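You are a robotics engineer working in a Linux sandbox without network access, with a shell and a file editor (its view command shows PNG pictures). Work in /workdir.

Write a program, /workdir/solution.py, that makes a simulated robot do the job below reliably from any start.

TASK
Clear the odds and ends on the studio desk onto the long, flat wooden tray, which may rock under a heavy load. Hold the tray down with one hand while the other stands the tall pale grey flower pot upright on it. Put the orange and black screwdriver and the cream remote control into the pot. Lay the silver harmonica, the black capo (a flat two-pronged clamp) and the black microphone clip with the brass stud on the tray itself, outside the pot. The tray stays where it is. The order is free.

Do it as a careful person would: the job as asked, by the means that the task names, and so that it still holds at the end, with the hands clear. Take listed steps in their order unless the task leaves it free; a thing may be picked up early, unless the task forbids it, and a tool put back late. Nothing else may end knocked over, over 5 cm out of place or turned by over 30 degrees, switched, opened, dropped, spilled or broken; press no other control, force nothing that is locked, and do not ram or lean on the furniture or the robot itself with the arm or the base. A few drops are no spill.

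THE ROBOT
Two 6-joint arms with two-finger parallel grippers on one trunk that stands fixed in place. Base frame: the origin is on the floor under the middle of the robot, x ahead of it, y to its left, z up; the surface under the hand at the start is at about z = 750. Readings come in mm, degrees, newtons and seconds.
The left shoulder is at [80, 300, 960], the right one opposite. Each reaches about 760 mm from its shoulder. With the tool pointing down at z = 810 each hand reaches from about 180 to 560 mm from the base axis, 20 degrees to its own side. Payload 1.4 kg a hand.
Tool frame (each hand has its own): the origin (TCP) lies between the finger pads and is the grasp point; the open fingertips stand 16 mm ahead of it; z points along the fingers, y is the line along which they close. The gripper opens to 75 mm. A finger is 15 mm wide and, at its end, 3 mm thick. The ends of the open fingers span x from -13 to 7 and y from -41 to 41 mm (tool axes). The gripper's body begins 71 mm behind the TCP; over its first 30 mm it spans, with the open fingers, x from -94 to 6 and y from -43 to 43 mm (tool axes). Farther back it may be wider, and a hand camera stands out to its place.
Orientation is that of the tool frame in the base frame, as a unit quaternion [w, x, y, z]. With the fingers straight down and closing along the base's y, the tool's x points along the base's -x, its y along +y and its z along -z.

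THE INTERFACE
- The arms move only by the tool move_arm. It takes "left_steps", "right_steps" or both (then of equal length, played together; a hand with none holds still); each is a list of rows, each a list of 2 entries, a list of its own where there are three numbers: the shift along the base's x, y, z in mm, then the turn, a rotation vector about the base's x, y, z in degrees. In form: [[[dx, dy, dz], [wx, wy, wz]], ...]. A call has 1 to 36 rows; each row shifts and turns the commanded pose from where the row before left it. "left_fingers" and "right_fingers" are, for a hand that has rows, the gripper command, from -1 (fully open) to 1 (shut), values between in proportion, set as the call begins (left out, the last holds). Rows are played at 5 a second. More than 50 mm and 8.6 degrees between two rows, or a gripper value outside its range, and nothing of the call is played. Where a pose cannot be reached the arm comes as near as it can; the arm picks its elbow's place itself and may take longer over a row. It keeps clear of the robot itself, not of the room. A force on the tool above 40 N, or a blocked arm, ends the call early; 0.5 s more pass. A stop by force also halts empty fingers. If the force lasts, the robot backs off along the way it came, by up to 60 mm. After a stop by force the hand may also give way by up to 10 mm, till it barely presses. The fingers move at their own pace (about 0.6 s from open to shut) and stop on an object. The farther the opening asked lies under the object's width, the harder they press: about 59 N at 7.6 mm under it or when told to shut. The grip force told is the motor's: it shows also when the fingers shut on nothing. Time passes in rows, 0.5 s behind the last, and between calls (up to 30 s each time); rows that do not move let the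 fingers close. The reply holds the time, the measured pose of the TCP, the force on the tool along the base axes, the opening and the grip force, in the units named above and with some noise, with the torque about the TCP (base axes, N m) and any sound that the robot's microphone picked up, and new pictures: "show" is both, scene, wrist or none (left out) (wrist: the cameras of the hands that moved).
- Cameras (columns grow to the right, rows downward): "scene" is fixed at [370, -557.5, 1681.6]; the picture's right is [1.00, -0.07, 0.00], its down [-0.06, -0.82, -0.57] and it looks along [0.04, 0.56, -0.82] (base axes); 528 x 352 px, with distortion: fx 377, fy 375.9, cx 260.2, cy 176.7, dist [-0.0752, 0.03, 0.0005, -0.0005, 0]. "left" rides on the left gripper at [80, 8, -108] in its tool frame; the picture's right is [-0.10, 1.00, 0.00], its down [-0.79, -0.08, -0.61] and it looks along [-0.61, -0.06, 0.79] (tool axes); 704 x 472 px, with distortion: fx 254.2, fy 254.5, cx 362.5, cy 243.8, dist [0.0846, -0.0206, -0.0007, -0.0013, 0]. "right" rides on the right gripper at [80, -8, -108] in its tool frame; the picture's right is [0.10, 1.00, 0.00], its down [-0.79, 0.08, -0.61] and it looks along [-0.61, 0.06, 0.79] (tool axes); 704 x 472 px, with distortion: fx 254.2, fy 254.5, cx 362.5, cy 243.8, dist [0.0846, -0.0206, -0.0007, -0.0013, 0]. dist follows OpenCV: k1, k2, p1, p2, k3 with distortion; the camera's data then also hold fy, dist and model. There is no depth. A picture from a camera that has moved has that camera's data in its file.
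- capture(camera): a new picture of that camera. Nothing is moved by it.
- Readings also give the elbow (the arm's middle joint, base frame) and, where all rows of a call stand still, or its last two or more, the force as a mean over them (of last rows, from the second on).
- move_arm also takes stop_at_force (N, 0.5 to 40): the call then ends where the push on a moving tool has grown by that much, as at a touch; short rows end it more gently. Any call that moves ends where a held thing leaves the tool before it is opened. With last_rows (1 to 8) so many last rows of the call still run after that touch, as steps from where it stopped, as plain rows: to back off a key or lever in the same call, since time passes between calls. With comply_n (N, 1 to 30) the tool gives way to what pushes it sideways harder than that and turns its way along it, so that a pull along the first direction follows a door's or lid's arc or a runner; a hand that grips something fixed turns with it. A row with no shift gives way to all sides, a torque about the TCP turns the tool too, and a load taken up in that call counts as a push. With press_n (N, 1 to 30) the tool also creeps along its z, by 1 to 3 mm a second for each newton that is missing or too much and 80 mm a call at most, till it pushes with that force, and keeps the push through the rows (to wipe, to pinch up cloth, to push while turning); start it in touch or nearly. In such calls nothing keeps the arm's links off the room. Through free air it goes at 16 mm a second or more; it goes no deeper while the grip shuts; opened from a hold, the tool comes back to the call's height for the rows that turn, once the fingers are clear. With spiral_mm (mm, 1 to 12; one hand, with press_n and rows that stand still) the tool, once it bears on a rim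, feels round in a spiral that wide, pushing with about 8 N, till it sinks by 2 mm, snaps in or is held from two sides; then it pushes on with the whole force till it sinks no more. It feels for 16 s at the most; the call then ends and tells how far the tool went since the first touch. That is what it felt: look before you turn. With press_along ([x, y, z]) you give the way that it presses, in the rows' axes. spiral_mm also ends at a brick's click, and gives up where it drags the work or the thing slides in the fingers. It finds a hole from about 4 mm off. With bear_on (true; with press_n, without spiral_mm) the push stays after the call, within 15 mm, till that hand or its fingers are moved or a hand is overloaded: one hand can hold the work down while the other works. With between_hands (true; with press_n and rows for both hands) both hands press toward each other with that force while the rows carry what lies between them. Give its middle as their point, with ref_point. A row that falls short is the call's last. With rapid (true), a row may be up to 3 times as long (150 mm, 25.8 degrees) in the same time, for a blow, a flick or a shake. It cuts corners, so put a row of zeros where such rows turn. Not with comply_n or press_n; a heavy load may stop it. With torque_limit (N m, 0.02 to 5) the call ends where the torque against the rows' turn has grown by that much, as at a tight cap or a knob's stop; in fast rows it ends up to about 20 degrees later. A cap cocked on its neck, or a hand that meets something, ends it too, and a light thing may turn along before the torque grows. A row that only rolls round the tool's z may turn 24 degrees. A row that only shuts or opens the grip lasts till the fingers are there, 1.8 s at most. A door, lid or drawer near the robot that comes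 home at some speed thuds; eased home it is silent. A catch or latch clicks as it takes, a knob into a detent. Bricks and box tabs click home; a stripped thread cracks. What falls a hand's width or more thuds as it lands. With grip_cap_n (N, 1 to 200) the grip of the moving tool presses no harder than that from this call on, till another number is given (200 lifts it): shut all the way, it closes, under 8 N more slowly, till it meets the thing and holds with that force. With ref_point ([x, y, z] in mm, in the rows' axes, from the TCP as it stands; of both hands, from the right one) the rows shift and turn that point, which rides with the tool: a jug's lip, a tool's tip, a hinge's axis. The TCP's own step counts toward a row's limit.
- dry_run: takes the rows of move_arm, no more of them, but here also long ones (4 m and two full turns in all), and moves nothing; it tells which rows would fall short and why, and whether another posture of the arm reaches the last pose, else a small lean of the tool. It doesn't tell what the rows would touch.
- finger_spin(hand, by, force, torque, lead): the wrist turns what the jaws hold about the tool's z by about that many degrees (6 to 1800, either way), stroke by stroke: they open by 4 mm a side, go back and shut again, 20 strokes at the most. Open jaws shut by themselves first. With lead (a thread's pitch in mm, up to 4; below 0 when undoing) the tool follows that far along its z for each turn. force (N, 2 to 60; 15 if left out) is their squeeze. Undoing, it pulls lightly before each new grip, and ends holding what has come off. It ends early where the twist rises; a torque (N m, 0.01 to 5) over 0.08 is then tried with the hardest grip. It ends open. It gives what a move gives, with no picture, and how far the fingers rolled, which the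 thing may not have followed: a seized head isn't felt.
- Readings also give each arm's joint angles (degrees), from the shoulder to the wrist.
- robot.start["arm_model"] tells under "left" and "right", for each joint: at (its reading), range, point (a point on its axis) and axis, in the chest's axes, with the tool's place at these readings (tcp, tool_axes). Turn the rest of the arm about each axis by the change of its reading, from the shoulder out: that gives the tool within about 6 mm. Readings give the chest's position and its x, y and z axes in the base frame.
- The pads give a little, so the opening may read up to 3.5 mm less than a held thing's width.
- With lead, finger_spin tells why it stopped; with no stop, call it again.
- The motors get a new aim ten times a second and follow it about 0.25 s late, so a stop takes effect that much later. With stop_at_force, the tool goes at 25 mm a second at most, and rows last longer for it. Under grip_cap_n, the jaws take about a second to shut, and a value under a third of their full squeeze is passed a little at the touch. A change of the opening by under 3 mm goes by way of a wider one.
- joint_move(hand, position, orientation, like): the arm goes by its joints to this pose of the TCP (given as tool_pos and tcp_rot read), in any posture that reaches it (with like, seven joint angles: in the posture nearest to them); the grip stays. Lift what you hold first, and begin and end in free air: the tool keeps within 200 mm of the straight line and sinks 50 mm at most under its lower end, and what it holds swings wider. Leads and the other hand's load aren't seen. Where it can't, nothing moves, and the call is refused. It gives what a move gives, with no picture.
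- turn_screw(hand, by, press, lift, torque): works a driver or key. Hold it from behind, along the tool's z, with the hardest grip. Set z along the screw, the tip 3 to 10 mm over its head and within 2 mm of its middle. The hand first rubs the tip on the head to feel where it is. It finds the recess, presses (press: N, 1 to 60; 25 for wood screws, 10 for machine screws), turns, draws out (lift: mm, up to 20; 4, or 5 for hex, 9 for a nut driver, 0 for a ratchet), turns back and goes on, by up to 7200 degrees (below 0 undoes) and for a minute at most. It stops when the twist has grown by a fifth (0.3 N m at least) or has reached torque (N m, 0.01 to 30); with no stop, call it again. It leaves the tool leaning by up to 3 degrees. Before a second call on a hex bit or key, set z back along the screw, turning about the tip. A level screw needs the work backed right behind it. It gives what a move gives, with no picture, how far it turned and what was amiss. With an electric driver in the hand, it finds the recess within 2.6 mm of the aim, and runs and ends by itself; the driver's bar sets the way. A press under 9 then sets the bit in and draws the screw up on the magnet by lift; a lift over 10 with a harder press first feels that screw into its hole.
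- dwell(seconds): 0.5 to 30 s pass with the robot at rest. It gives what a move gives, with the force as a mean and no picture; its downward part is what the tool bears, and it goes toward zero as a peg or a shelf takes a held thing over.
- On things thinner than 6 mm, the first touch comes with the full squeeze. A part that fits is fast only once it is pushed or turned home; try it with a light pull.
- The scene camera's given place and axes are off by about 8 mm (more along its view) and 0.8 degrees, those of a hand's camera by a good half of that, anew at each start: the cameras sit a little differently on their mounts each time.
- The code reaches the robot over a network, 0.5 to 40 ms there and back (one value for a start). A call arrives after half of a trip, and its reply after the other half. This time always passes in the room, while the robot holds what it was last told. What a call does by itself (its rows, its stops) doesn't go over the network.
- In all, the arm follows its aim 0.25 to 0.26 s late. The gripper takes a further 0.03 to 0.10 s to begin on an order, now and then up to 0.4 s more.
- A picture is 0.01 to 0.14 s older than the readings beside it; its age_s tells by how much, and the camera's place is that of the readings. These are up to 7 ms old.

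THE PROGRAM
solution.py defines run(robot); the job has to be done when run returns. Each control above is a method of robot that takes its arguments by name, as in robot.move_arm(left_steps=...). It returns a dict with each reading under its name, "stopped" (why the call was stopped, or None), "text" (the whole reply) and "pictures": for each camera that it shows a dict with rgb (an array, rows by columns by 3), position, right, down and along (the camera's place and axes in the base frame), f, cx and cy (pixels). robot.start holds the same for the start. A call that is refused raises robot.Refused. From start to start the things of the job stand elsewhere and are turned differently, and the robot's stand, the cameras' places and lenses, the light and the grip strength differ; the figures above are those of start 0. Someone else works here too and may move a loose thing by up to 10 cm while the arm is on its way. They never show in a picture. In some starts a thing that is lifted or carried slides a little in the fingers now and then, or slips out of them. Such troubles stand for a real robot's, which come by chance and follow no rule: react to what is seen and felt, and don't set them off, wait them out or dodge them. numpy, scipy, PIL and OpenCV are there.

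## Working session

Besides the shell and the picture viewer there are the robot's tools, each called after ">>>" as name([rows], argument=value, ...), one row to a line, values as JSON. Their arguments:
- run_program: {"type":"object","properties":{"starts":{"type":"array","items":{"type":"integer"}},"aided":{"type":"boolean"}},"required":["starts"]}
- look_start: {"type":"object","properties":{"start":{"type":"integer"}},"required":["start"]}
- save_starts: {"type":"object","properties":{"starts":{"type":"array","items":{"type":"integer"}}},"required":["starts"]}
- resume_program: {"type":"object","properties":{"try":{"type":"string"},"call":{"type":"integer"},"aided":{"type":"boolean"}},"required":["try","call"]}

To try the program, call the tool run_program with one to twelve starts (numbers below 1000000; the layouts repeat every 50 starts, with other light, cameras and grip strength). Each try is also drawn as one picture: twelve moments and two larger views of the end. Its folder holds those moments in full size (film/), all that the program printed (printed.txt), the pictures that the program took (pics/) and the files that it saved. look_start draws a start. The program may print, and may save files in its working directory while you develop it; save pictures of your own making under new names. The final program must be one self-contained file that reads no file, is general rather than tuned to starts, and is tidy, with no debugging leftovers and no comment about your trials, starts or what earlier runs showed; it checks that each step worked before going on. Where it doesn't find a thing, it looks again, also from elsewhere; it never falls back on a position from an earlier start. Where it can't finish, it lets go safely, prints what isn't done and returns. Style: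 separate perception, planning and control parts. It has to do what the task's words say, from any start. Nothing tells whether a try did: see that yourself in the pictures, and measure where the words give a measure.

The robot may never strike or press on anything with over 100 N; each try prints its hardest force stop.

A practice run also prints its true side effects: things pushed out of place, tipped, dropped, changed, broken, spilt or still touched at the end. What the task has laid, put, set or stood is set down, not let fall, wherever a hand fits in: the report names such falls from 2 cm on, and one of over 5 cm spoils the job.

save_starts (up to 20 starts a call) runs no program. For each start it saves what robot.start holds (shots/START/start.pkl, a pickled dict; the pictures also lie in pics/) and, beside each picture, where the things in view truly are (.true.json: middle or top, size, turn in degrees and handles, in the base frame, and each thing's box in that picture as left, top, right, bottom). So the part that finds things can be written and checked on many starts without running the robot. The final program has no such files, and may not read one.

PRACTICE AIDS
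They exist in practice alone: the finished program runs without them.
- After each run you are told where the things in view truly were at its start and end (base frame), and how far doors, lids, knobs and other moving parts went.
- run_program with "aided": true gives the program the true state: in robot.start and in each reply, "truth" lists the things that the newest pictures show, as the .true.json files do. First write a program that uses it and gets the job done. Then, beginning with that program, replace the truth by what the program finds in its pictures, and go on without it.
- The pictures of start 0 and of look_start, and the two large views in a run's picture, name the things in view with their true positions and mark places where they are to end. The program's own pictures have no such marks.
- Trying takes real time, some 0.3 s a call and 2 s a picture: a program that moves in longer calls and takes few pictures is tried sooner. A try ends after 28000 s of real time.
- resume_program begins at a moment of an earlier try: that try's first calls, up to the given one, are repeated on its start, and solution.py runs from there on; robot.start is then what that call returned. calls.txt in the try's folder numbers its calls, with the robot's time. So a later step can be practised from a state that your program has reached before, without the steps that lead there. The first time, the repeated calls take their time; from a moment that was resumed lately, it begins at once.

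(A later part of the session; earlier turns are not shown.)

View /workdir/pics/v.png

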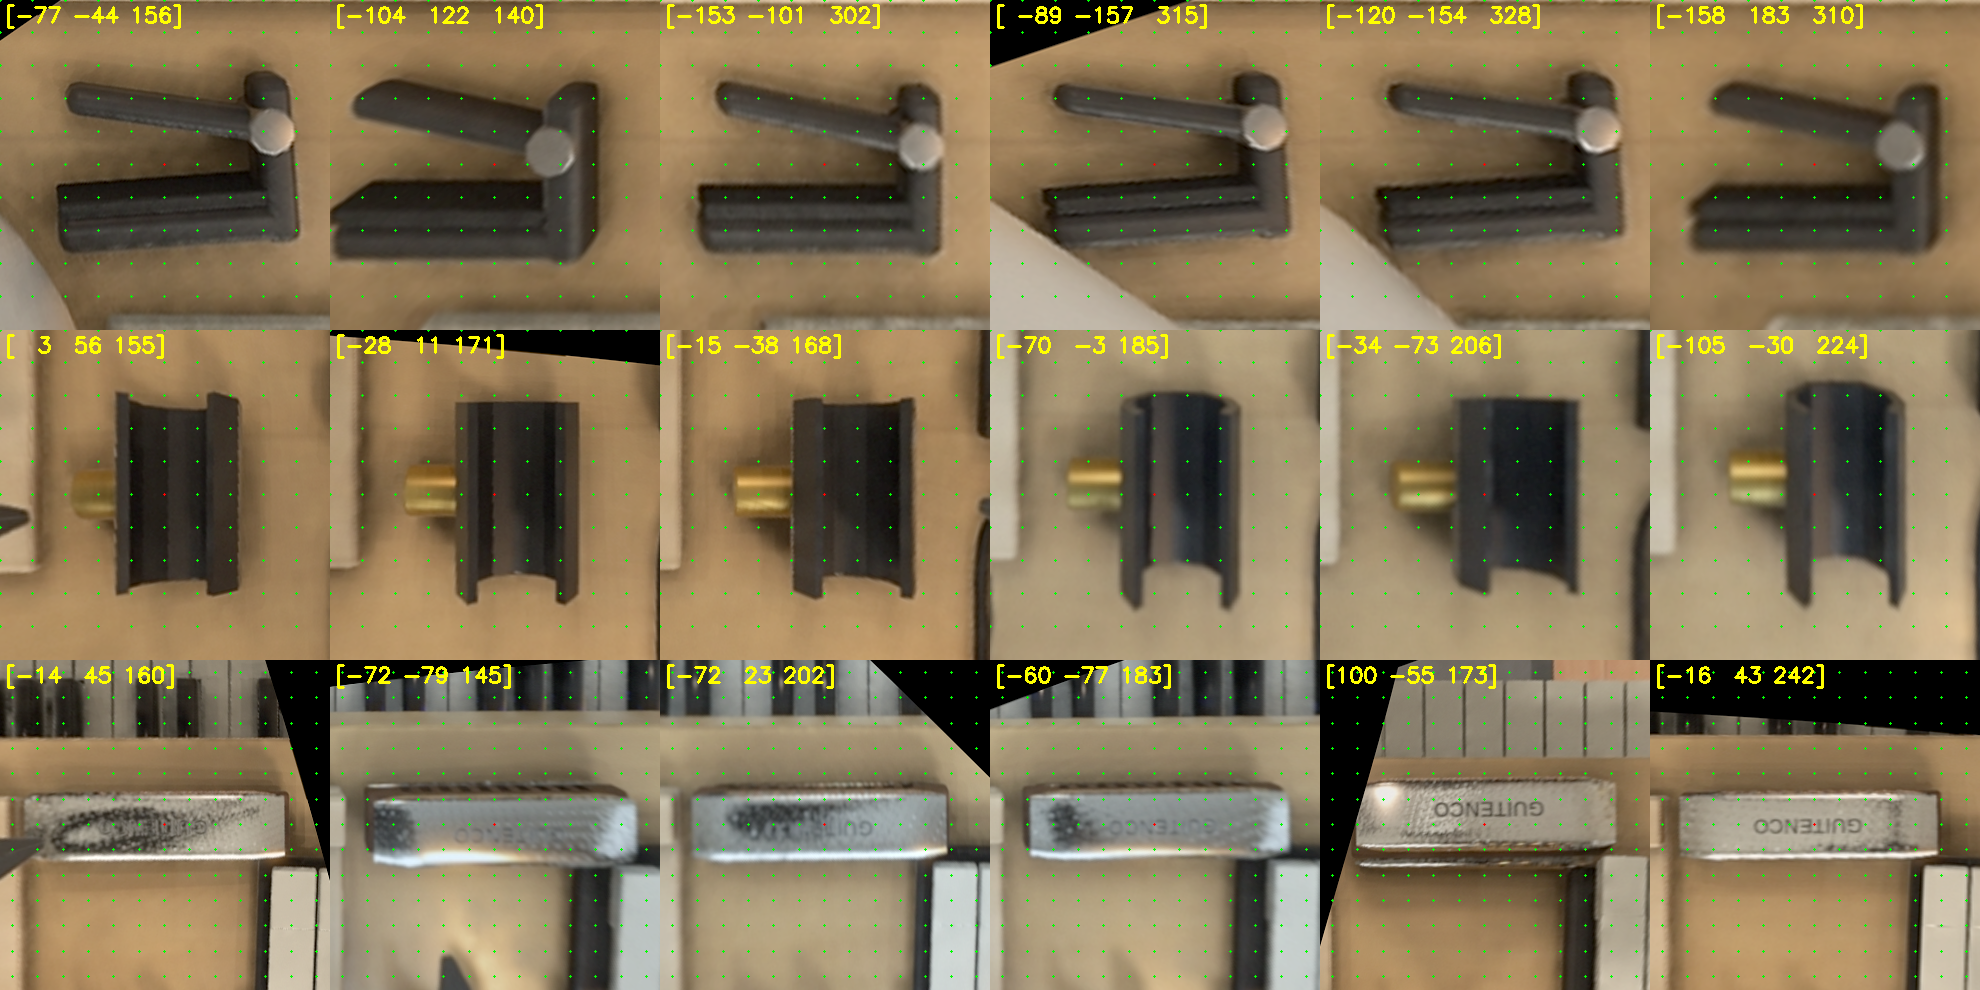

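```bash
cd /workdir; ls; ls parts dev runs; cat parts/a_geom.py
```

```text
dev
parts
pics
runs
shots
solution.py
start0
dev:
cache.py
common.py
e1.py
e2.py
edge0.py
edge1.py
edge2.py
edge3.py
fake.py
fitg.py
fr.py
harness.py
ik.py
kin.py
load.py
lst.py
m2.py
mont.py
sfm0.py
sfm1.py
show.py
tcal.py
tips.py

parts:
a_geom.py
b_view.py
x_ctrl0.py
x_exp1.py
x_exp2.py
x_exp3.py

runs:
004_start5
005_start9
006_start5
007_start5
008_start5
009_start5
010_start5
011_start23
011_start36
011_start39
011_start4
011_start44
011_start9
import cv2
import numpy as np
from scipy.ndimage import gaussian_filter1d, map_coordinates
from scipy.spatial.transform import Rotation

# =============================================================================
# Geometry: poses are 4 x 4 matrices in the base frame, in mm and degrees
# =============================================================================

DESK = 750.0
SIGN = {"left": 1, "right": -1}
OTHER = {"left": "right", "right": "left"}
JOINT_LOW = np.array([-140.0, -80, 30, -84, 8, -114])
JOINT_HIGH = np.array([165.0, 110, 168, 84, 172, 114])
UPPER_ARM, FOREARM, FOREARM_BEND = 264.0, np.hypot(60, 245), np.arctan2(60, 245)
WRIST_LINK, WRIST_TO_TCP = 74.0, np.array([44.0, 0, 166.2])
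UP = np.array([0.0, 0, 1])


def turn(axis, degrees):
    """Rotation matrices about the x (0), y (1) or z (2) axis."""
    a = np.radians(np.asarray(degrees, float))
    i, j = (axis + 1) % 3, (axis + 2) % 3
    R = np.zeros(a.shape + (3, 3))
    R[..., axis, axis] = 1
    R[..., i, i] = R[..., j, j] = np.cos(a)
    R[..., j, i], R[..., i, j] = np.sin(a), -np.sin(a)
    return R


def from_rotvec(degrees):
    return Rotation.from_rotvec(degrees, degrees=True).as_matrix()


def to_rotvec(R):
    return Rotation.from_matrix(R).as_rotvec(degrees=True)


def pose(position, R=np.eye(3)):
    position = np.asarray(position, float)
    T = np.zeros(np.broadcast_shapes(position.shape[:-1], R.shape[:-2]) + (4, 4))
    T[..., :3, :3], T[..., :3, 3], T[..., 3, 3] = R, position, 1
    return T


def apply(T, points):
    return np.asarray(points, float) @ np.swapaxes(T[..., :3, :3], -1, -2) + T[..., None, :3, 3]


def shifted(T, by):
    T = T.copy()
    T[..., :3, 3] += by
    return T


def nudged(T, twist):
    """The pose shifted by twist[:3] and turned about its own origin by twist[3:]."""
    return pose(T[..., :3, 3] + twist[..., :3], from_rotvec(twist[..., 3:]) @ T[..., :3, :3])


def twist_between(A, B):
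    return np.concatenate([B[..., :3, 3] - A[..., :3, 3], to_rotvec(B[..., :3, :3] @ np.swapaxes(A[..., :3, :3], -1, -2))], -1)


def tool_axes(yaw, lean=0.0, tilt=0.0):
    """Fingers down, leant about their closing line, tilted across it and turned about the vertical."""
    return turn(2, yaw) @ turn(0, tilt) @ turn(1, -np.asarray(lean, float)) @ np.diag([-1.0, 1, -1])


def inverse_kinematics(side, T):
    """Joint angles for tool poses; a pose out of reach gets a stretched elbow, which is out of range."""
    s, R = SIGN[side], T[..., :3, :3]
    wrist = T[..., :3, 3] - R @ WRIST_TO_TCP - [60, 300 * s, 960]
    swing = np.degrees(np.arctan2(wrist[..., 1], wrist[..., 0]))
    R = turn(2, -swing) @ R
    pitch = np.arctan2(R[..., 0, 2], R[..., 2, 2]) % (2 * np.pi)
    out = np.hypot(wrist[..., 0], wrist[..., 1]) - 20 - WRIST_LINK * np.sin(pitch)
    up = wrist[..., 2] - WRIST_LINK * np.cos(pitch)
    bend = np.arccos(np.clip((out ** 2 + up ** 2 - UPPER_ARM ** 2 - FOREARM ** 2) / (2 * UPPER_ARM * FOREARM), -1, 1))
    shoulder = np.arctan2(out, up) - np.arctan2(FOREARM * np.sin(bend), UPPER_ARM + FOREARM * np.cos(bend))
    elbow = bend + FOREARM_BEND
    return np.degrees(np.stack([-s * np.radians(swing), shoulder, elbow, pitch - shoulder - elbow,
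                                np.pi / 2 + s * np.arcsin(np.clip(R[..., 1, 2], -1, 1)),
                                -s * np.arctan2(R[..., 1, 0], R[..., 1, 1])], -1))


def joint_margin(q):
    return np.minimum(q - JOINT_LOW, JOINT_HIGH - q).min(-1)


def arm_chain(side, q):
    """The tool's pose, and a point and the direction of each joint's axis."""
    s, q = SIGN[side], np.asarray(q, float)
    base = turn(2, -s * q[..., 0])
    upper = base @ turn(1, q[..., 1])
    fore = upper @ turn(1, q[..., 2])
    link = fore @ turn(1, q[..., 3])
    hand = link @ turn(0, s * (90 - q[..., 4]))
    tool = hand @ turn(2, -s * q[..., 5])
    foot = np.broadcast_to([60.0, 300 * s, 960], q.shape[:-1] + (3,))
    shoulder = foot + base[..., 0] * 20
    elbow = shoulder + upper[..., 2] * UPPER_ARM
    flex = elbow + fore @ [-60.0, 0, 245]
    wrist = flex + link[..., 2] * WRIST_LINK
    points = np.stack([foot, shoulder, elbow, flex, wrist, wrist], -2)
    axes = np.stack([-s * base[..., 2], base[..., 1], base[..., 1], base[..., 1], -s * link[..., 0], -s * tool[..., 2]], -2)
    return pose(wrist + tool @ WRIST_TO_TCP, tool), points, axes


def forward_kinematics(side, q):
    return arm_chain(side, q)[0]


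def straight_line(A, B, step=10.0):
    """Poses from A to B, both included, at most step mm and half as many degrees apart."""
    twist = twist_between(A, B)
    n = int(max(np.linalg.norm(twist[:3]), 2 * np.linalg.norm(twist[3:])) / step) + 1
    return nudged(A, np.linspace(0, 1, n + 1)[:, None] * twist)
```

```bash
cd /workdir; cat parts/b_view.py
```

```text
def box_corners(x, y, z):
    return np.array([[a, b, c] for a in x for b in y for c in z], float)


def finger_corners(width, sign):
    """Corners of one finger, a wedge, in tool axes."""
    sections = [((-13, 7), 3, 16), ((-40, 7), 13, -20), ((-94, 7), 25, -58)]
    return np.vstack([box_corners(x, (sign * width / 2, sign * (width / 2 + thick)), [z]) for x, thick, z in sections])


def arm_spheres(side, q):
    """Centres and radii of spheres that cover the arm from the elbow to the gripper's body and camera."""
    T, points, axes = arm_chain(side, q)
    elbow, flex, wrist = points[..., 2, :], points[..., 3, :], points[..., 4, :]
    motor = SIGN[side] * axes[..., 4, :]
    links = [elbow + f * (flex - elbow) for f in (0, 0.3, 0.55, 0.8, 1)] + [wrist, wrist + 45 * motor, wrist + 80 * motor]
    links.append(flex + 0.45 * (wrist - flex) + 50 * motor)
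    hand = apply(T, [[-44, 0, -115], [-44, 0, -145], [-44, 0, -180], [5, 0, -112], [30, 0, -114], [55, 0, -114], [82, 0, -113]])
    radii = np.array([55, 58, 52, 46, 46, 38, 44, 44, 40, 36, 36, 36, 12, 12, 13, 22], float)
    return np.concatenate([np.stack(links, -2), hand], -2), radii


def read_pose(reply, side):
    w, x, y, z = reply[side + "_tcp_rot"]
    return pose(reply[side + "_tool_pos"], Rotation.from_quat([x, y, z, w]).as_matrix())


# =============================================================================
# Perception: pictures, and the calibration of the hands on the tray's edges
# =============================================================================

TRAY_HALF = np.array([75.6, 220.0])
BOARD, LIP, LIP_WIDTH = DESK + 8, DESK + 14.5, 22.0
DESK_THICKNESS = 23.0
TRAY_TINT = 0.3


def flat_pose(place, z=DESK):
    """The pose of (x, y, yaw) on a level surface."""
    place = np.asarray(place, float)
    return pose(np.concatenate([place[..., :2], np.full(place.shape[:-1] + (1,), z)], -1), turn(2, place[..., 2]))


def grid(xs, ys, z=0.0):
    x, y = np.meshgrid(xs, ys, indexing="ij")
    return np.stack([x, y, np.full(x.shape, z)], -1)


def bell(x, width):
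    return np.exp(-0.5 * (x / width) ** 2)


class View:
    """One picture of a hand camera.

    tint is log(blue / red) above that of the desk's wood and light is log(brightness) above the
    wood's; shadows hardly change the tint. error is the twist from the hand's reading to its true pose.
    """

    def __init__(self, reply, side):
        self.side, self.lens = side, reply["pictures"][side]
        self.reading, self.width = read_pose(reply, side), reply[side + "_width"]
        self.q = inverse_kinematics(side, self.reading)
        axes = np.array([self.lens["right"], self.lens["down"], self.lens["along"]]).T
        self.given_mount = np.linalg.inv(self.reading) @ pose(self.lens["position"], Rotation.from_matrix(axes).as_matrix())
        self.mount, self.error, self.own_error = self.given_mount, np.zeros(6), np.zeros(6)
        colour = np.log(cv2.GaussianBlur(self.lens["rgb"].astype(np.float32), (0, 0), 0.8) + 6)
        self.tint, self.light = colour[..., 2] - colour[..., 0], colour[..., 1].copy()
        self.other_arm = OTHER[side], read_pose(reply, OTHER[side])
        self.edges = None
        self.mask_robot()

    def camera(self, error=None):
        return nudged(self.reading, self.error if error is None else error) @ self.mount

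    def project(self, points, camera=None):
        """Pixels of points; those behind or far beside the camera land outside the picture."""
        camera, lens = self.camera() if camera is None else camera, self.lens
        local = (points - camera[..., None, :3, 3]) @ camera[..., :3, :3]
        depth = np.maximum(local[..., 2], np.hypot(local[..., 0], local[..., 1]) / 2.2 + 1e-6)
        x, y = local[..., 0] / depth, local[..., 1] / depth
        k1, k2, p1, p2 = lens["dist"][:4]
        r = x * x + y * y
        radial = 1 + k1 * r + k2 * r * r
        return np.stack([lens["cx"] + lens["f"] * (x * radial + 2 * p1 * x * y + p2 * (r + 2 * x * x)),
                         lens["cy"] + lens["fy"] * (y * radial + 2 * p2 * x * y + p1 * (r + 2 * y * y))], -1)

    @staticmethod
    def sample(image, pixels):
        pixels = np.atleast_2d(pixels).astype(np.float32)
        flat = pixels.reshape(-1, pixels.shape[-2], 2)
        return cv2.remap(image, flat, None, cv2.INTER_LINEAR).reshape(pixels.shape[:-1])

    def mask_robot(self):
        """usable is 0 where the hand's own gripper or the other arm is in the way."""
        self.usable = np.ones(self.tint.shape, np.float32)
        w = self.width / 2
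        parts = [np.array([[9, s * (w - 2), 19], [9, s * (w + 5), 19], [-16, s * (w - 2), 16], [-60, s * (w - 3), -20], [10, s * (w + 18), -25],
                           [10, s * (w + 29), -60], [10, s * (w - 3), -60], [-94, s * (w - 3), -60], [10, s * (w + 25), -76]]) for s in (-1, 1)]
        parts.append(box_corners((14, -90), (-52, 52), (-62, -130)))
        for part in parts:
            cv2.fillConvexPoly(self.usable, cv2.convexHull(self.project(part, self.mount).astype(np.int32)), 0)
        self.usable[:4] = 0
        side, T = self.other_arm
        centres, radii = arm_spheres(side, inverse_kinematics(side, T))
        centres = np.vstack([centres, apply(T, [[-5, 0, -10], [-40, 0, -65]])])
        camera = self.camera()
        for centre, radius in zip(centres, np.r_[radii, 45, 75] + 12):
            if (centre - camera[:3, 3]) @ camera[:3, 2] > 0.3 * np.linalg.norm(centre - camera[:3, 3]):
                cv2.fillConvexPoly(self.usable, cv2.convexHull(self.project(centre + radius * BALL).astype(np.int32)), 0)


BALL = box_corners((-1, 0, 1), (-1, 0, 1), (-1, 0, 1))
BALL = BALL / np.maximum(np.linalg.norm(BALL, axis=1, keepdims=True), 1)


def fingertip_apex(brightness, guess):
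    """The pixel of a fingertip's point against a bright ground, or None."""
    x, y = np.round(guess).astype(int)
    patch = brightness[y - 22:y + 26, x - 30:x + 31].astype(float)
    ground, finger = np.median(patch[:6]), np.percentile(patch, 5)
    if finger > 0.65 * ground:
        return None
    cover = np.clip((0.8 * ground - patch) / (0.8 * ground - 1.1 * finger), 0, 1)
    _, labels, stats, _ = cv2.connectedComponentsWithStats((cover > 0.5).astype(np.uint8))
    cover = cover * cv2.dilate((labels == 1 + np.argmax(stats[1:, 4])).astype(np.uint8), np.ones((5, 5), np.uint8))
    widths = cover.sum(1)
    k = int(np.argmax(widths > 2.5))
    if not 2 <= k <= 38 or widths[k + 2] > 10 or not 8 < widths[k + 8] < 17:
        return None
    row = k - (widths[k] - 2.5) / (widths[k] - widths[k - 1])
    return np.array([x - 30 + (cover[k:k + 2] @ np.arange(61)).sum() / cover[k:k + 2].sum(), y - 22 + row])


def camera_mount(views):
    """Where the camera truly sits on the hand, from where its pictures show the open fingertips."""
    first = views[0]
    images = [v.lens["rgb"][..., 0] for v in views if abs(v.width - first.width) < 1]
    images += [np.maximum(a, b) for i, a in enumerate(images) for b in images[:i]]
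    tips, seen = [], []
    for sign in (-1, 1):
        tip = np.array([[5, sign * (first.width / 2 + 2.4), 16.5]])
        found = [fingertip_apex(image, first.project(tip, first.given_mount)[0]) for image in images]
        found = [pixel for pixel in found if pixel is not None]
        if found:
            tips.append(tip[0])
            seen.append(np.median(found, 0))
    shift = np.zeros(3)
    for _ in range(3 if tips else 0):
        trials = shifted(np.stack([first.given_mount] * 4), shift + np.vstack([np.zeros(3), np.eye(3)]))
        misses = (first.project(np.array(tips), trials) - seen).reshape(4, -1)
        J = (misses[1:] - misses[0]).T
        shift -= np.linalg.solve(J.T @ J + 0.03 * np.eye(3), J.T @ misses[0] + 0.03 * shift)
    return shifted(first.given_mount, shift)


def error_basis(side, q):
    """How unknown offsets of the arm's joints, its stand and its tool move the tool, each by its usual size: 6 x 15."""
    T, points, axes = arm_chain(side, q)
    tcp, R = T[:3, 3], T[:3, :3]
    joints = np.vstack([np.radians(np.cross(axes, tcp - points)).T, axes.T]) * [0.7, 0.7, 1, 2.5, 2.5, 2.5]
    stand = np.vstack([np.radians(np.cross(np.eye(3), tcp - points[0])).T, np.eye(3)])
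    return np.hstack([joints, 0.6 * stand, 12 * np.eye(6)[:, :3], 0.6 * np.vstack([0 * R, R])])


class Calibration:
    """Estimates the tray's place, the desk's front edge and both arms' errors from all pictures so far."""

    OFFSETS = 15
    SCENE_SPREAD = np.array([100.0, 100, 20, 100])
    VIEW_SPREAD = np.array([1.4, 1.4, 1.4, 0.22, 0.22, 0.22])

    def __init__(self, views):
        self.views, self.lip_side = list(views), -1
        self.offsets = {side: np.zeros(self.OFFSETS) for side in SIGN}
        self.mounts, self.wood_tint, places = {}, {}, []
        for side in SIGN:
            own = [v for v in views if v.side == side]
            self.mounts[side] = camera_mount(own)
            self.wood_tint[side] = np.median([np.percentile(self.desk_samples(v, v.tint), 15) for v in own])
            for view in own:
                self.prepare(view)
            places.append(self.first_fix(own))
        self.scene = np.append(np.mean(places, 0), 0.0)
        self.scene[3] = self.scene[0] - TRAY_HALF[0] - 27
        for side, place in zip(SIGN, places):
            for view in views:
                if view.side == side:
                    true_pose = flat_pose(self.tray) @ np.linalg.inv(flat_pose(place)) @ nudged(view.reading, view.error)
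                    view.error = twist_between(view.reading, true_pose)
        self.refine(self.views, (16, 12, 8), with_desk=False)
        self.find_lip()
        self.find_desk_edge()
        self.refine(self.views, (8, 5, 3, 3))

    @property
    def tray(self):
        return self.scene[:3]

    @staticmethod
    def desk_samples(view, image):
        pixels = view.project(grid(np.arange(350, 640, 8.0), np.arange(-500, 400, 8.0), DESK))
        return view.sample(image, pixels)[view.sample(view.usable, pixels) > 0.9]

    def prepare(self, view):
        view.mount, view.error = self.mounts[view.side], self.error(view.side, view.q)
        view.mask_robot()
        view.tint -= self.wood_tint[view.side]
        tint, light = self.desk_samples(view, view.tint), self.desk_samples(view, view.light)
        wood = (tint > -0.1) & (tint < TRAY_TINT + 0.05)
        view.light -= np.median((light - tint)[wood]) if wood.sum() > 30 else np.percentile(view.light, 75)

    def first_fix(self, views):
        """Fits the tray's patch in one arm's pictures with a common error, from no knowledge of its place."""
        inside = grid(np.array([-65, -35, 0, 35, 65]), np.linspace(-210, 210, 15), BOARD - DESK).reshape(-1, 3)
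        around = np.vstack([grid([-87, 87], np.linspace(-220, 220, 22)).reshape(-1, 3), grid(np.linspace(-70, 70, 8), [-232, 232]).reshape(-1, 3)])
        maps = []
        for view in views:
            lit = (view.light > -0.7) * view.usable
            tray, desk = bell(view.tint - TRAY_TINT, 0.08) * lit, bell(view.tint, 0.1) * lit
            maps.append([cv2.GaussianBlur(m.astype(np.float32), (0, 0), 2.5) for m in (tray - 0.4 * view.usable, desk - tray)])
        random, scale = np.random.default_rng(0), np.array([50, 50, 5, 5, 2.5, 2.5])
        mean, cov = np.array([450.0, -10, 0, 0, 0, 0]), np.diag(scale ** 2)
        for _ in range(22):
            trials = random.multivariate_normal(mean, cov, 400)
            errors, T = np.c_[np.zeros((400, 2)), trials[:, 3:], np.zeros(400)], flat_pose(trials[:, :3])
            score = -0.3 * ((trials[:, 3:] / scale[3:]) ** 2).sum(1)
            for view, (tray, edge) in zip(views, maps):
                camera = view.camera(errors)
                score += view.sample(tray, view.project(apply(T, inside), camera)).sum(1)
                score += view.sample(edge, view.project(apply(T, around), camera)).sum(1)
            best = trials[np.argsort(-score)[:40]]
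            mean, cov = best.mean(0), 0.35 * cov + 0.8 * np.cov(best.T)
        for view in views:
            view.error = np.r_[0, 0, mean[3:], 0]
        return mean[:3]

    def outline(self, scene, eye):
        """Points on the tray's and the desk's edges as seen from eye, and the direction across each edge."""
        T = flat_pose(scene[:3], 0.0)
        local_eye = (eye - T[:3, 3]) @ T[:3, :3]
        long, short = np.arange(-210, 211, 7.0), np.arange(-45, 71, 5.0) * -self.lip_side
        points, inward = [], []
        for sign in (-1, 1):
            top = LIP if sign == self.lip_side else BOARD
            height = top if sign * local_eye[0] < TRAY_HALF[0] else top - 3.5
            points += [grid([sign * TRAY_HALF[0]], long, height)[0], grid(short, [sign * TRAY_HALF[1]], BOARD)[:, 0]]
            inward += [np.tile([-sign, 0, 0], (len(long), 1)), np.tile([0, -sign, 0], (len(short), 1))]
        points, inward = apply(T, np.vstack(points)), np.vstack(inward) @ T[:3, :3].T
        front = grid([scene[3]], np.arange(-500, 501, 10.0), DESK if eye[0] > scene[3] else DESK - DESK_THICKNESS)[0]
        is_desk = np.r_[np.zeros(len(points), bool), np.ones(len(front), bool)]
        return np.vstack([points, front]), np.vstack([inward, np.tile([-1, 0, 0], (len(front), 1))]), is_desk

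    def measure(self, view, reach, with_desk):
        """Looks for the edges within reach pixels; keeps what they tell as normal equations."""
        eye = view.camera()[:3, 3]
        points, across, is_desk = self.outline(self.scene, eye)
        pixels = view.project(points)
        along = view.project(points + np.cross(across, UP)) - pixels
        along /= np.linalg.norm(along, axis=1, keepdims=True) + 1e-9
        normal = along[:, ::-1] * [-1, 1]
        normal *= np.sign(((view.project(points + across) - pixels) * normal).sum(1))[:, None]
        steps = np.arange(-reach - 4, reach + 4.1, 0.5)
        line = pixels[:, None] + steps[:, None] * normal[:, None]
        profile = np.mean([view.sample(view.tint, line + k * along[:, None]) for k in (-2, 0, 2)], 0)
        before, after = np.roll(profile, 7, 1), np.roll(profile, -7, 1)
        plausible = (before < 0.2) & (after > 0.17) & ((after < 0.42) | is_desk[:, None]) & (abs(steps) <= reach)
        slope = gaussian_filter1d(profile, 2.0, axis=1, order=1) * 2
        rows = np.arange(len(points))
        k = np.clip(np.argmax(slope * plausible, 1), 1, len(steps) - 2)
        a, b, c = slope[rows, k - 1], slope[rows, k], slope[rows, k + 1]
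        found = pixels + normal * (steps[k] + 0.25 * np.clip((a - c) / np.minimum(a - 2 * b + c, -1e-9), -2, 2))[:, None]
        good = plausible[rows, k] & (b > 0.025) & (b >= np.maximum(a, c)) & (view.sample(view.usable, found) > 0.9)
        good &= ~is_desk | (with_desk and abs(eye[0] - self.scene[3]) > 8)
        state = np.r_[view.error, self.scene]

        def misses(x):
            return ((view.project(self.outline(x[6:], eye)[0][good], view.camera(x[:6])) - found[good]) * normal[good]).sum(1)

        miss = misses(state)
        J = np.array([misses(state + 0.01 * d) - miss for d in np.eye(10)]).T * 100
        weight = 1 / (1 + (5 * miss / reach) ** 2) / (4 * max(0.4, reach / 8) ** 2)
        view.edges = J.T @ (weight[:, None] * J), J.T @ (weight * (J @ state - miss))
        view.edge_points = found[good][abs(miss) < 1.5]

    def solve(self):
        k, n = self.OFFSETS, len(self.views)
        size = 4 + 2 * k + 6 * n
        A, b, maps = np.eye(size), np.zeros(size), []
        known = np.r_[np.zeros(6), self.scene]
        for i, view in enumerate(self.views):
            M, first = np.zeros((10, size)), 4 + k * (view.side == "right")
            M[6:, :4] = np.diag(self.SCENE_SPREAD)
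            M[:6, first:first + k] = error_basis(view.side, view.q)
            M[:6, 4 + 2 * k + 6 * i:][:, :6] = np.diag(self.VIEW_SPREAD)
            H, g = view.edges
            A += M.T @ H @ M
            b += M.T @ (g - H @ known)
            maps.append(M)
        for M in maps[:2]:  # the readings of the first two pictures tie down the frame's x and y
            A += M[:2].T @ M[:2]
        x = np.linalg.solve(A, b)
        self.scene = self.scene + self.SCENE_SPREAD * x[:4]
        self.offsets = {"left": x[4:4 + k], "right": x[4 + k:4 + 2 * k]}
        for view, M, own in zip(self.views, maps, x[4 + 2 * k:].reshape(n, 6)):
            view.error, view.own_error = M[:6] @ x, own * self.VIEW_SPREAD

    def refine(self, views, reaches, with_desk=True):
        for reach in reaches:
            for view in views:
                self.measure(view, reach, with_desk)
            self.solve()

    def row_means(self, points_for, image_of):
        """The mean of an image's values along each row of a grid of points, over all views."""
        total = count = 0
        for view in self.views:
            pixels = view.project(points_for(view))
            usable = view.sample(view.usable, pixels)
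            total, count = total + usable * view.sample(image_of(view), pixels), count + usable
        return total.sum(1) / (count.sum(1) + 1e-6)

    def find_lip(self):
        """The foot of the tray's lip shows as a dark line."""
        darkness = []
        for sign in (-1, 1):
            band = grid(sign * (TRAY_HALF[0] - np.arange(10.0, 36)), np.arange(-190, 191, 5.0), BOARD - DESK + 3)
            light = self.row_means(lambda v: apply(flat_pose(self.tray), band), lambda v: v.light)
            darkness.append(np.median(light) - light.min())
        self.lip_side = -1 if darkness[0] > darkness[1] else 1

    def find_desk_edge(self):
        """The desk begins where the wood does; a camera in front of it sees its face as well."""
        xs = self.tray[0] - TRAY_HALF[0] + np.arange(-130.0, 0)
        band = grid(xs, self.tray[1] + np.arange(-400, 401, 10.0), DESK)
        wood = self.row_means(lambda v: band - DESK_THICKNESS * UP * (band[..., :1] > v.camera()[0, 3]),
                              lambda v: (v.tint < 0.2).astype(np.float32))
        self.scene[3] = xs[np.argmin(np.cumsum(wood - 0.5))]

    def add(self, view):
        self.prepare(view)
        self.views.append(view)
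        self.refine([view], (14, 9, 5, 3))

    def error(self, side, q):
        """The twist from the reading to the true pose, with what pictures from near postures showed besides."""
        error = error_basis(side, q) @ self.offsets[side]
        near = [v for v in self.views if v.side == side]
        weights = np.array([bell(np.linalg.norm(v.q - q), 18) for v in near])
        return error + weights @ np.array([v.own_error for v in near]) / (weights.sum() + 0.2)
```

```bash
cd /workdir; cat parts/x_ctrl0.py parts/x_exp3.py; cat dev/load.py dev/cache.py dev/fake.py dev/show.py dev/tcal.py dev/common.py
```

```text
PLAY = np.array([0.22, 0.6, 0.4, 0.27, 0.27, 0.25])
import pickle
np.set_printoptions(precision=1, suppress=True, linewidth=170)
LOG=[]
class Arm:
    def __init__(s, robot, side, err=np.zeros(6)):
        s.robot, s.side, s.lag, s.err = robot, side, np.zeros(6), np.array(err,float)
        s.read(robot.start)
    def read(s, r):
        w,x,y,z = r[s.side+'_tcp_rot']
        s.reading = pose(r[s.side+'_tool_pos'], Rotation.from_quat([x,y,z,w]).as_matrix())
        s.q = inverse_kinematics(s.side, s.reading); s.width=r[s.side+'_width']; s.force=np.array(r[s.side+'_ft_force'])
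        s.T = nudged(s.reading, s.err); s.last=r
    def joints(s, T):
        return inverse_kinematics(s.side, nudged(T, -s.err))
    def follow(s, path, step=35, tag='', fingers=None, **kw):
        path=np.vstack([s.q,path]); assert joint_margin(path[1:]).min()>-3,(tag,path[np.argmin(joint_margin(path))])
        dense=np.vstack([np.linspace(a,b,int(abs(b-a).max())+2)[1:] for a,b in zip(path,path[1:])]);dense=np.vstack([s.q,dense])
        T=forward_kinematics(s.side,dense);tw=twist_between(T[:-1],T[1:])
        cost=np.r_[0,np.cumsum(np.maximum(np.linalg.norm(tw[:,:3],axis=1)/step,np.linalg.norm(tw[:,3:],axis=1)/min(5.5,step/3))+1e-9)]
        at=np.linspace(0,cost[-1],int(cost[-1])+2);Q=np.stack([np.interp(at,cost,c) for c in dense.T],1)
        lags=[s.lag]
        for d in np.diff(Q,axis=0): lags.append(np.clip(lags[-1]+8*d,-PLAY,PLAY))
        C=forward_kinematics(s.side,Q+lags);rows=[[t[:3].tolist(),t[3:].tolist()] for t in twist_between(C[:-1],C[1:])]+[[[0,0,0],[0,0,0]]]
        if fingers is not None: kw[s.side+'_fingers']=fingers
        for i in range(0,len(rows),36):
            r=s.robot.move_arm(**{s.side+'_steps':rows[i:i+36]},**kw)
            if r['stopped']: break
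        s.read(r);LOG.append((tag,r))
        s.lag=np.clip(Q[-1]+lags[-1]-s.q,-PLAY,PLAY)
        print(tag,s.side[0],r['time_s'],'e',twist_between(forward_kinematics(s.side,Q[-1]),s.reading),'dq',((s.q-Q[-1])*10).round().astype(int),'F',s.force,'w',s.width,r['stopped'] or '')
        return r
    def go(s,*Ts,**kw): return s.follow(s.joints(np.array(Ts)),**kw)
    def line(s,T,**kw): return s.follow(s.joints(straight_line(s.T,T)[1:]),**kw)
    def grip(s,v,tag='',**kw):
        r=s.robot.move_arm(**{s.side+'_steps':[[[0,0,0],[0,0,0]]]*5,s.side+'_fingers':v},**kw);s.read(r);LOG.append((tag,r))
        print(tag,'grip',s.width,r[s.side+'_grasp_force'],s.force,r['stopped'] or '',[l for l in r['text'].split('\n') if 'sound' in l.lower()]);return r
def things(r): return {t['name']:t for t in r['truth']}
def save(): pickle.dump(LOG,open('log.pkl','wb'))
def run(robot):
    LOG.append(('start',robot.start))
    try: job(robot)
    finally: save()
def job(robot):
    import builtins;builtins.print=lambda *a,**k:None
    L=Arm(robot,'left');R=Arm(robot,'right')
    home={a:a.T for a in(L,R)}
    L.go(pose([370,130,950],tool_axes(-20,0)),tag='B',show='wrist')
    L.go(pose([460,60,990],tool_axes(-32,22)),tag='D',show='wrist')
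    L.go(pose([500,240,940],tool_axes(-8,14)),tag='C',show='wrist')
    R.go(pose([370,-260,950],tool_axes(10,5)),pose([370,-130,950],tool_axes(20,0)),tag='B',show='wrist')
    R.go(pose([460,-80,990],tool_axes(30,22)),tag='D',show='wrist')
    R.go(pose([470,-270,990],tool_axes(4,22)),tag='C',show='wrist')
import sys,pickle,glob,time,os
sys.path[:0]=['/workdir/dev']
from show import montage,lab
def load(*parts):
    src=''.join(open(f'/workdir/parts/{p}').read() for p in parts);open('/tmp/cat.py','w').write(src)
    g={'__name__':'sol'};exec(compile(src,'/tmp/cat.py','exec'),g);return g
def allparts(): return sorted(p for p in os.listdir('/workdir/parts') if p[0]!='x' and p.endswith('.py'))
globals().update({k:v for k,v in load(*allparts()).items() if not k.startswith('__')})
from common import T as TRUTH
np.set_printoptions(precision=1,suppress=True,linewidth=170)
def getlog(path): return pickle.load(open(path+'/log.pkl','rb'))
def truth_of(path): return TRUTH(int(path.rstrip('/').split('start')[-1])%50,'scene')
def views_of(path): 
    o=[]
    for t,r in getlog(path):
        for s in SIGN:
            if s in r.get('pictures',{}) and 'time_s' in r: v=View(r,s);v.tag=t;o.append(v)
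    return o
SURVEYS=sorted(glob.glob('/workdir/runs/011_*'))
from load import *
def calib(p,n=None):
    V=views_of(p)[:n];C=Calibration(V[:8])
    for v in V[8:]: C.add(v)
    return C
# kinematic stand-in, only to catch errors before a try
import sys,runpy,pickle,numpy as np
sys.path[:0]=['/workdir/parts']
from a_geom import *
class Fake:
    def __init__(s,start):
        s.start=start;s.T={}
        for h in SIGN:
            w,x,y,z=start[h+'_tcp_rot'];s.T[h]=pose(start[h+'_tool_pos'],Rotation.from_quat([x,y,z,w]).as_matrix())
    def move_arm(s,**k):
        r=dict(s.start)
        for h in SIGN:
            for a,b in k.get(h+'_steps',[]):
                assert np.linalg.norm(a)<=50 and np.linalg.norm(b)<=8.6,(a,b)
                s.T[h]=nudged(s.T[h],np.r_[a,b])
            x,y,z,w=Rotation.from_matrix(s.T[h][:3,:3]).as_quat();r[h+'_tcp_rot']=[w,x,y,z];r[h+'_tool_pos']=s.T[h][:3,3]
        return r
log=pickle.load(open(sys.argv[1]+'/log.pkl','rb'))
import os;os.chdir('/tmp')
runpy.run_path('/workdir/solution.py')['run'](Fake(log[int(sys.argv[2])][1]))
import sys,pickle,cv2,numpy as np
def montage(ims,cols,path,w=None):
    if w: ims=[cv2.resize(i,(w,int(w*i.shape[0]/i.shape[1])),interpolation=cv2.INTER_AREA if w<i.shape[1] else cv2.INTER_CUBIC) for i in ims]
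    H=max(i.shape[0] for i in ims);W=max(i.shape[1] for i in ims)
    rows=-(-len(ims)//cols);m=np.zeros((rows*H,cols*W,3),np.uint8)
    for k,i in enumerate(ims): m[k//cols*H:k//cols*H+i.shape[0],k%cols*W:k%cols*W+i.shape[1]]=i
    cv2.imwrite(path,m[:,:,::-1])
def lab(im,t):
    im=np.ascontiguousarray(im).copy();cv2.putText(im,t,(5,22),0,.7,(255,255,0),2);return im
if __name__=='__main__':
    log=pickle.load(open(sys.argv[1]+'/log.pkl','rb'));cams=sys.argv[2].split(',')
    tags=sys.argv[5].split(',') if len(sys.argv)>5 else None
    ims=[lab(r['pictures'][c]['rgb'],f'{i} {t} {c}') for i,(t,r) in enumerate(log) for c in cams if c in r.get('pictures',{}) and (not tags or t in tags)]
    montage(ims,int(sys.argv[3]),'/workdir/pics/v.png',int(sys.argv[4]))
from load import *
ims=[]
for p in SURVEYS+['/workdir/runs/004_start5','/workdir/runs/005_start9']:
    V=views_of(p);tr=truth_of(p)['keyboard tray'];t0=time.time()
    C=Calibration(V[:8])
    print(p[-7:],'%.1fs'%(time.time()-t0),C.scene-np.r_[tr['centre'][:2],(tr['yaw']+180)%180-90,tr['centre'][0]-102],C.lip_side,[len(v.edge_points) for v in V[:8]])
    for s in SIGN:
        W=[v for v in V[:8] if v.side==s];print('   ',s,(C.mounts[s]-W[0].given_mount)[:3,3],W[0].error,W[-1].error,np.abs([v.own_error for v in W]).max(0))
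    if p[-2:] in sys.argv[1:]:
        for v in V:
            im=v.lens['rgb'].copy()
            for a in v.edge_points: cv2.circle(im,tuple(np.round(a).astype(int)),1,(255,0,0),-1)
            ims.append(im)
if ims: montage(ims,4,'/workdir/pics/v.png',490)
import pickle,json,cv2,numpy as np
from scipy.spatial.transform import Rotation as Rot
from scipy.optimize import least_squares
np.set_printoptions(precision=1,suppress=True,linewidth=170)
def L(s): return pickle.load(open(f'/workdir/shots/{s}/start.pkl','rb'))
def T(s,c): return {t['name']:t for t in json.load(open(f'/workdir/shots/{s}/pics/000_{c}.true.json'))['things']}
def camR(p): return np.array([p['right'],p['down'],p['along']]).T
def proj(p,R,t,X):
    Y=(np.asarray(X,float)-t)@R
    x=Y[...,0]/Y[...,2];y=Y[...,1]/Y[...,2];k1,k2,p1,p2,_=p['dist'];r=x*x+y*y
    d=1+k1*r+k2*r*r
    return np.stack([p['cx']+p['f']*(x*d+2*p1*x*y+p2*(r+2*x*x)),p['cy']+p['fy']*(y*d+p1*(r+2*y*y)+2*p2*x*y)],-1)
def corners(t):
    s=np.array(t['size'])/2;R=Rot.from_euler('z',t['yaw'],degrees=True).as_matrix()
    return np.array([[a,b,c] for a in(-1,1) for b in(-1,1) for c in(-1,1)])*s@R.T+t['centre']
def qR(q): return Rot.from_quat([q[1],q[2],q[3],q[0]]).as_matrix()
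```

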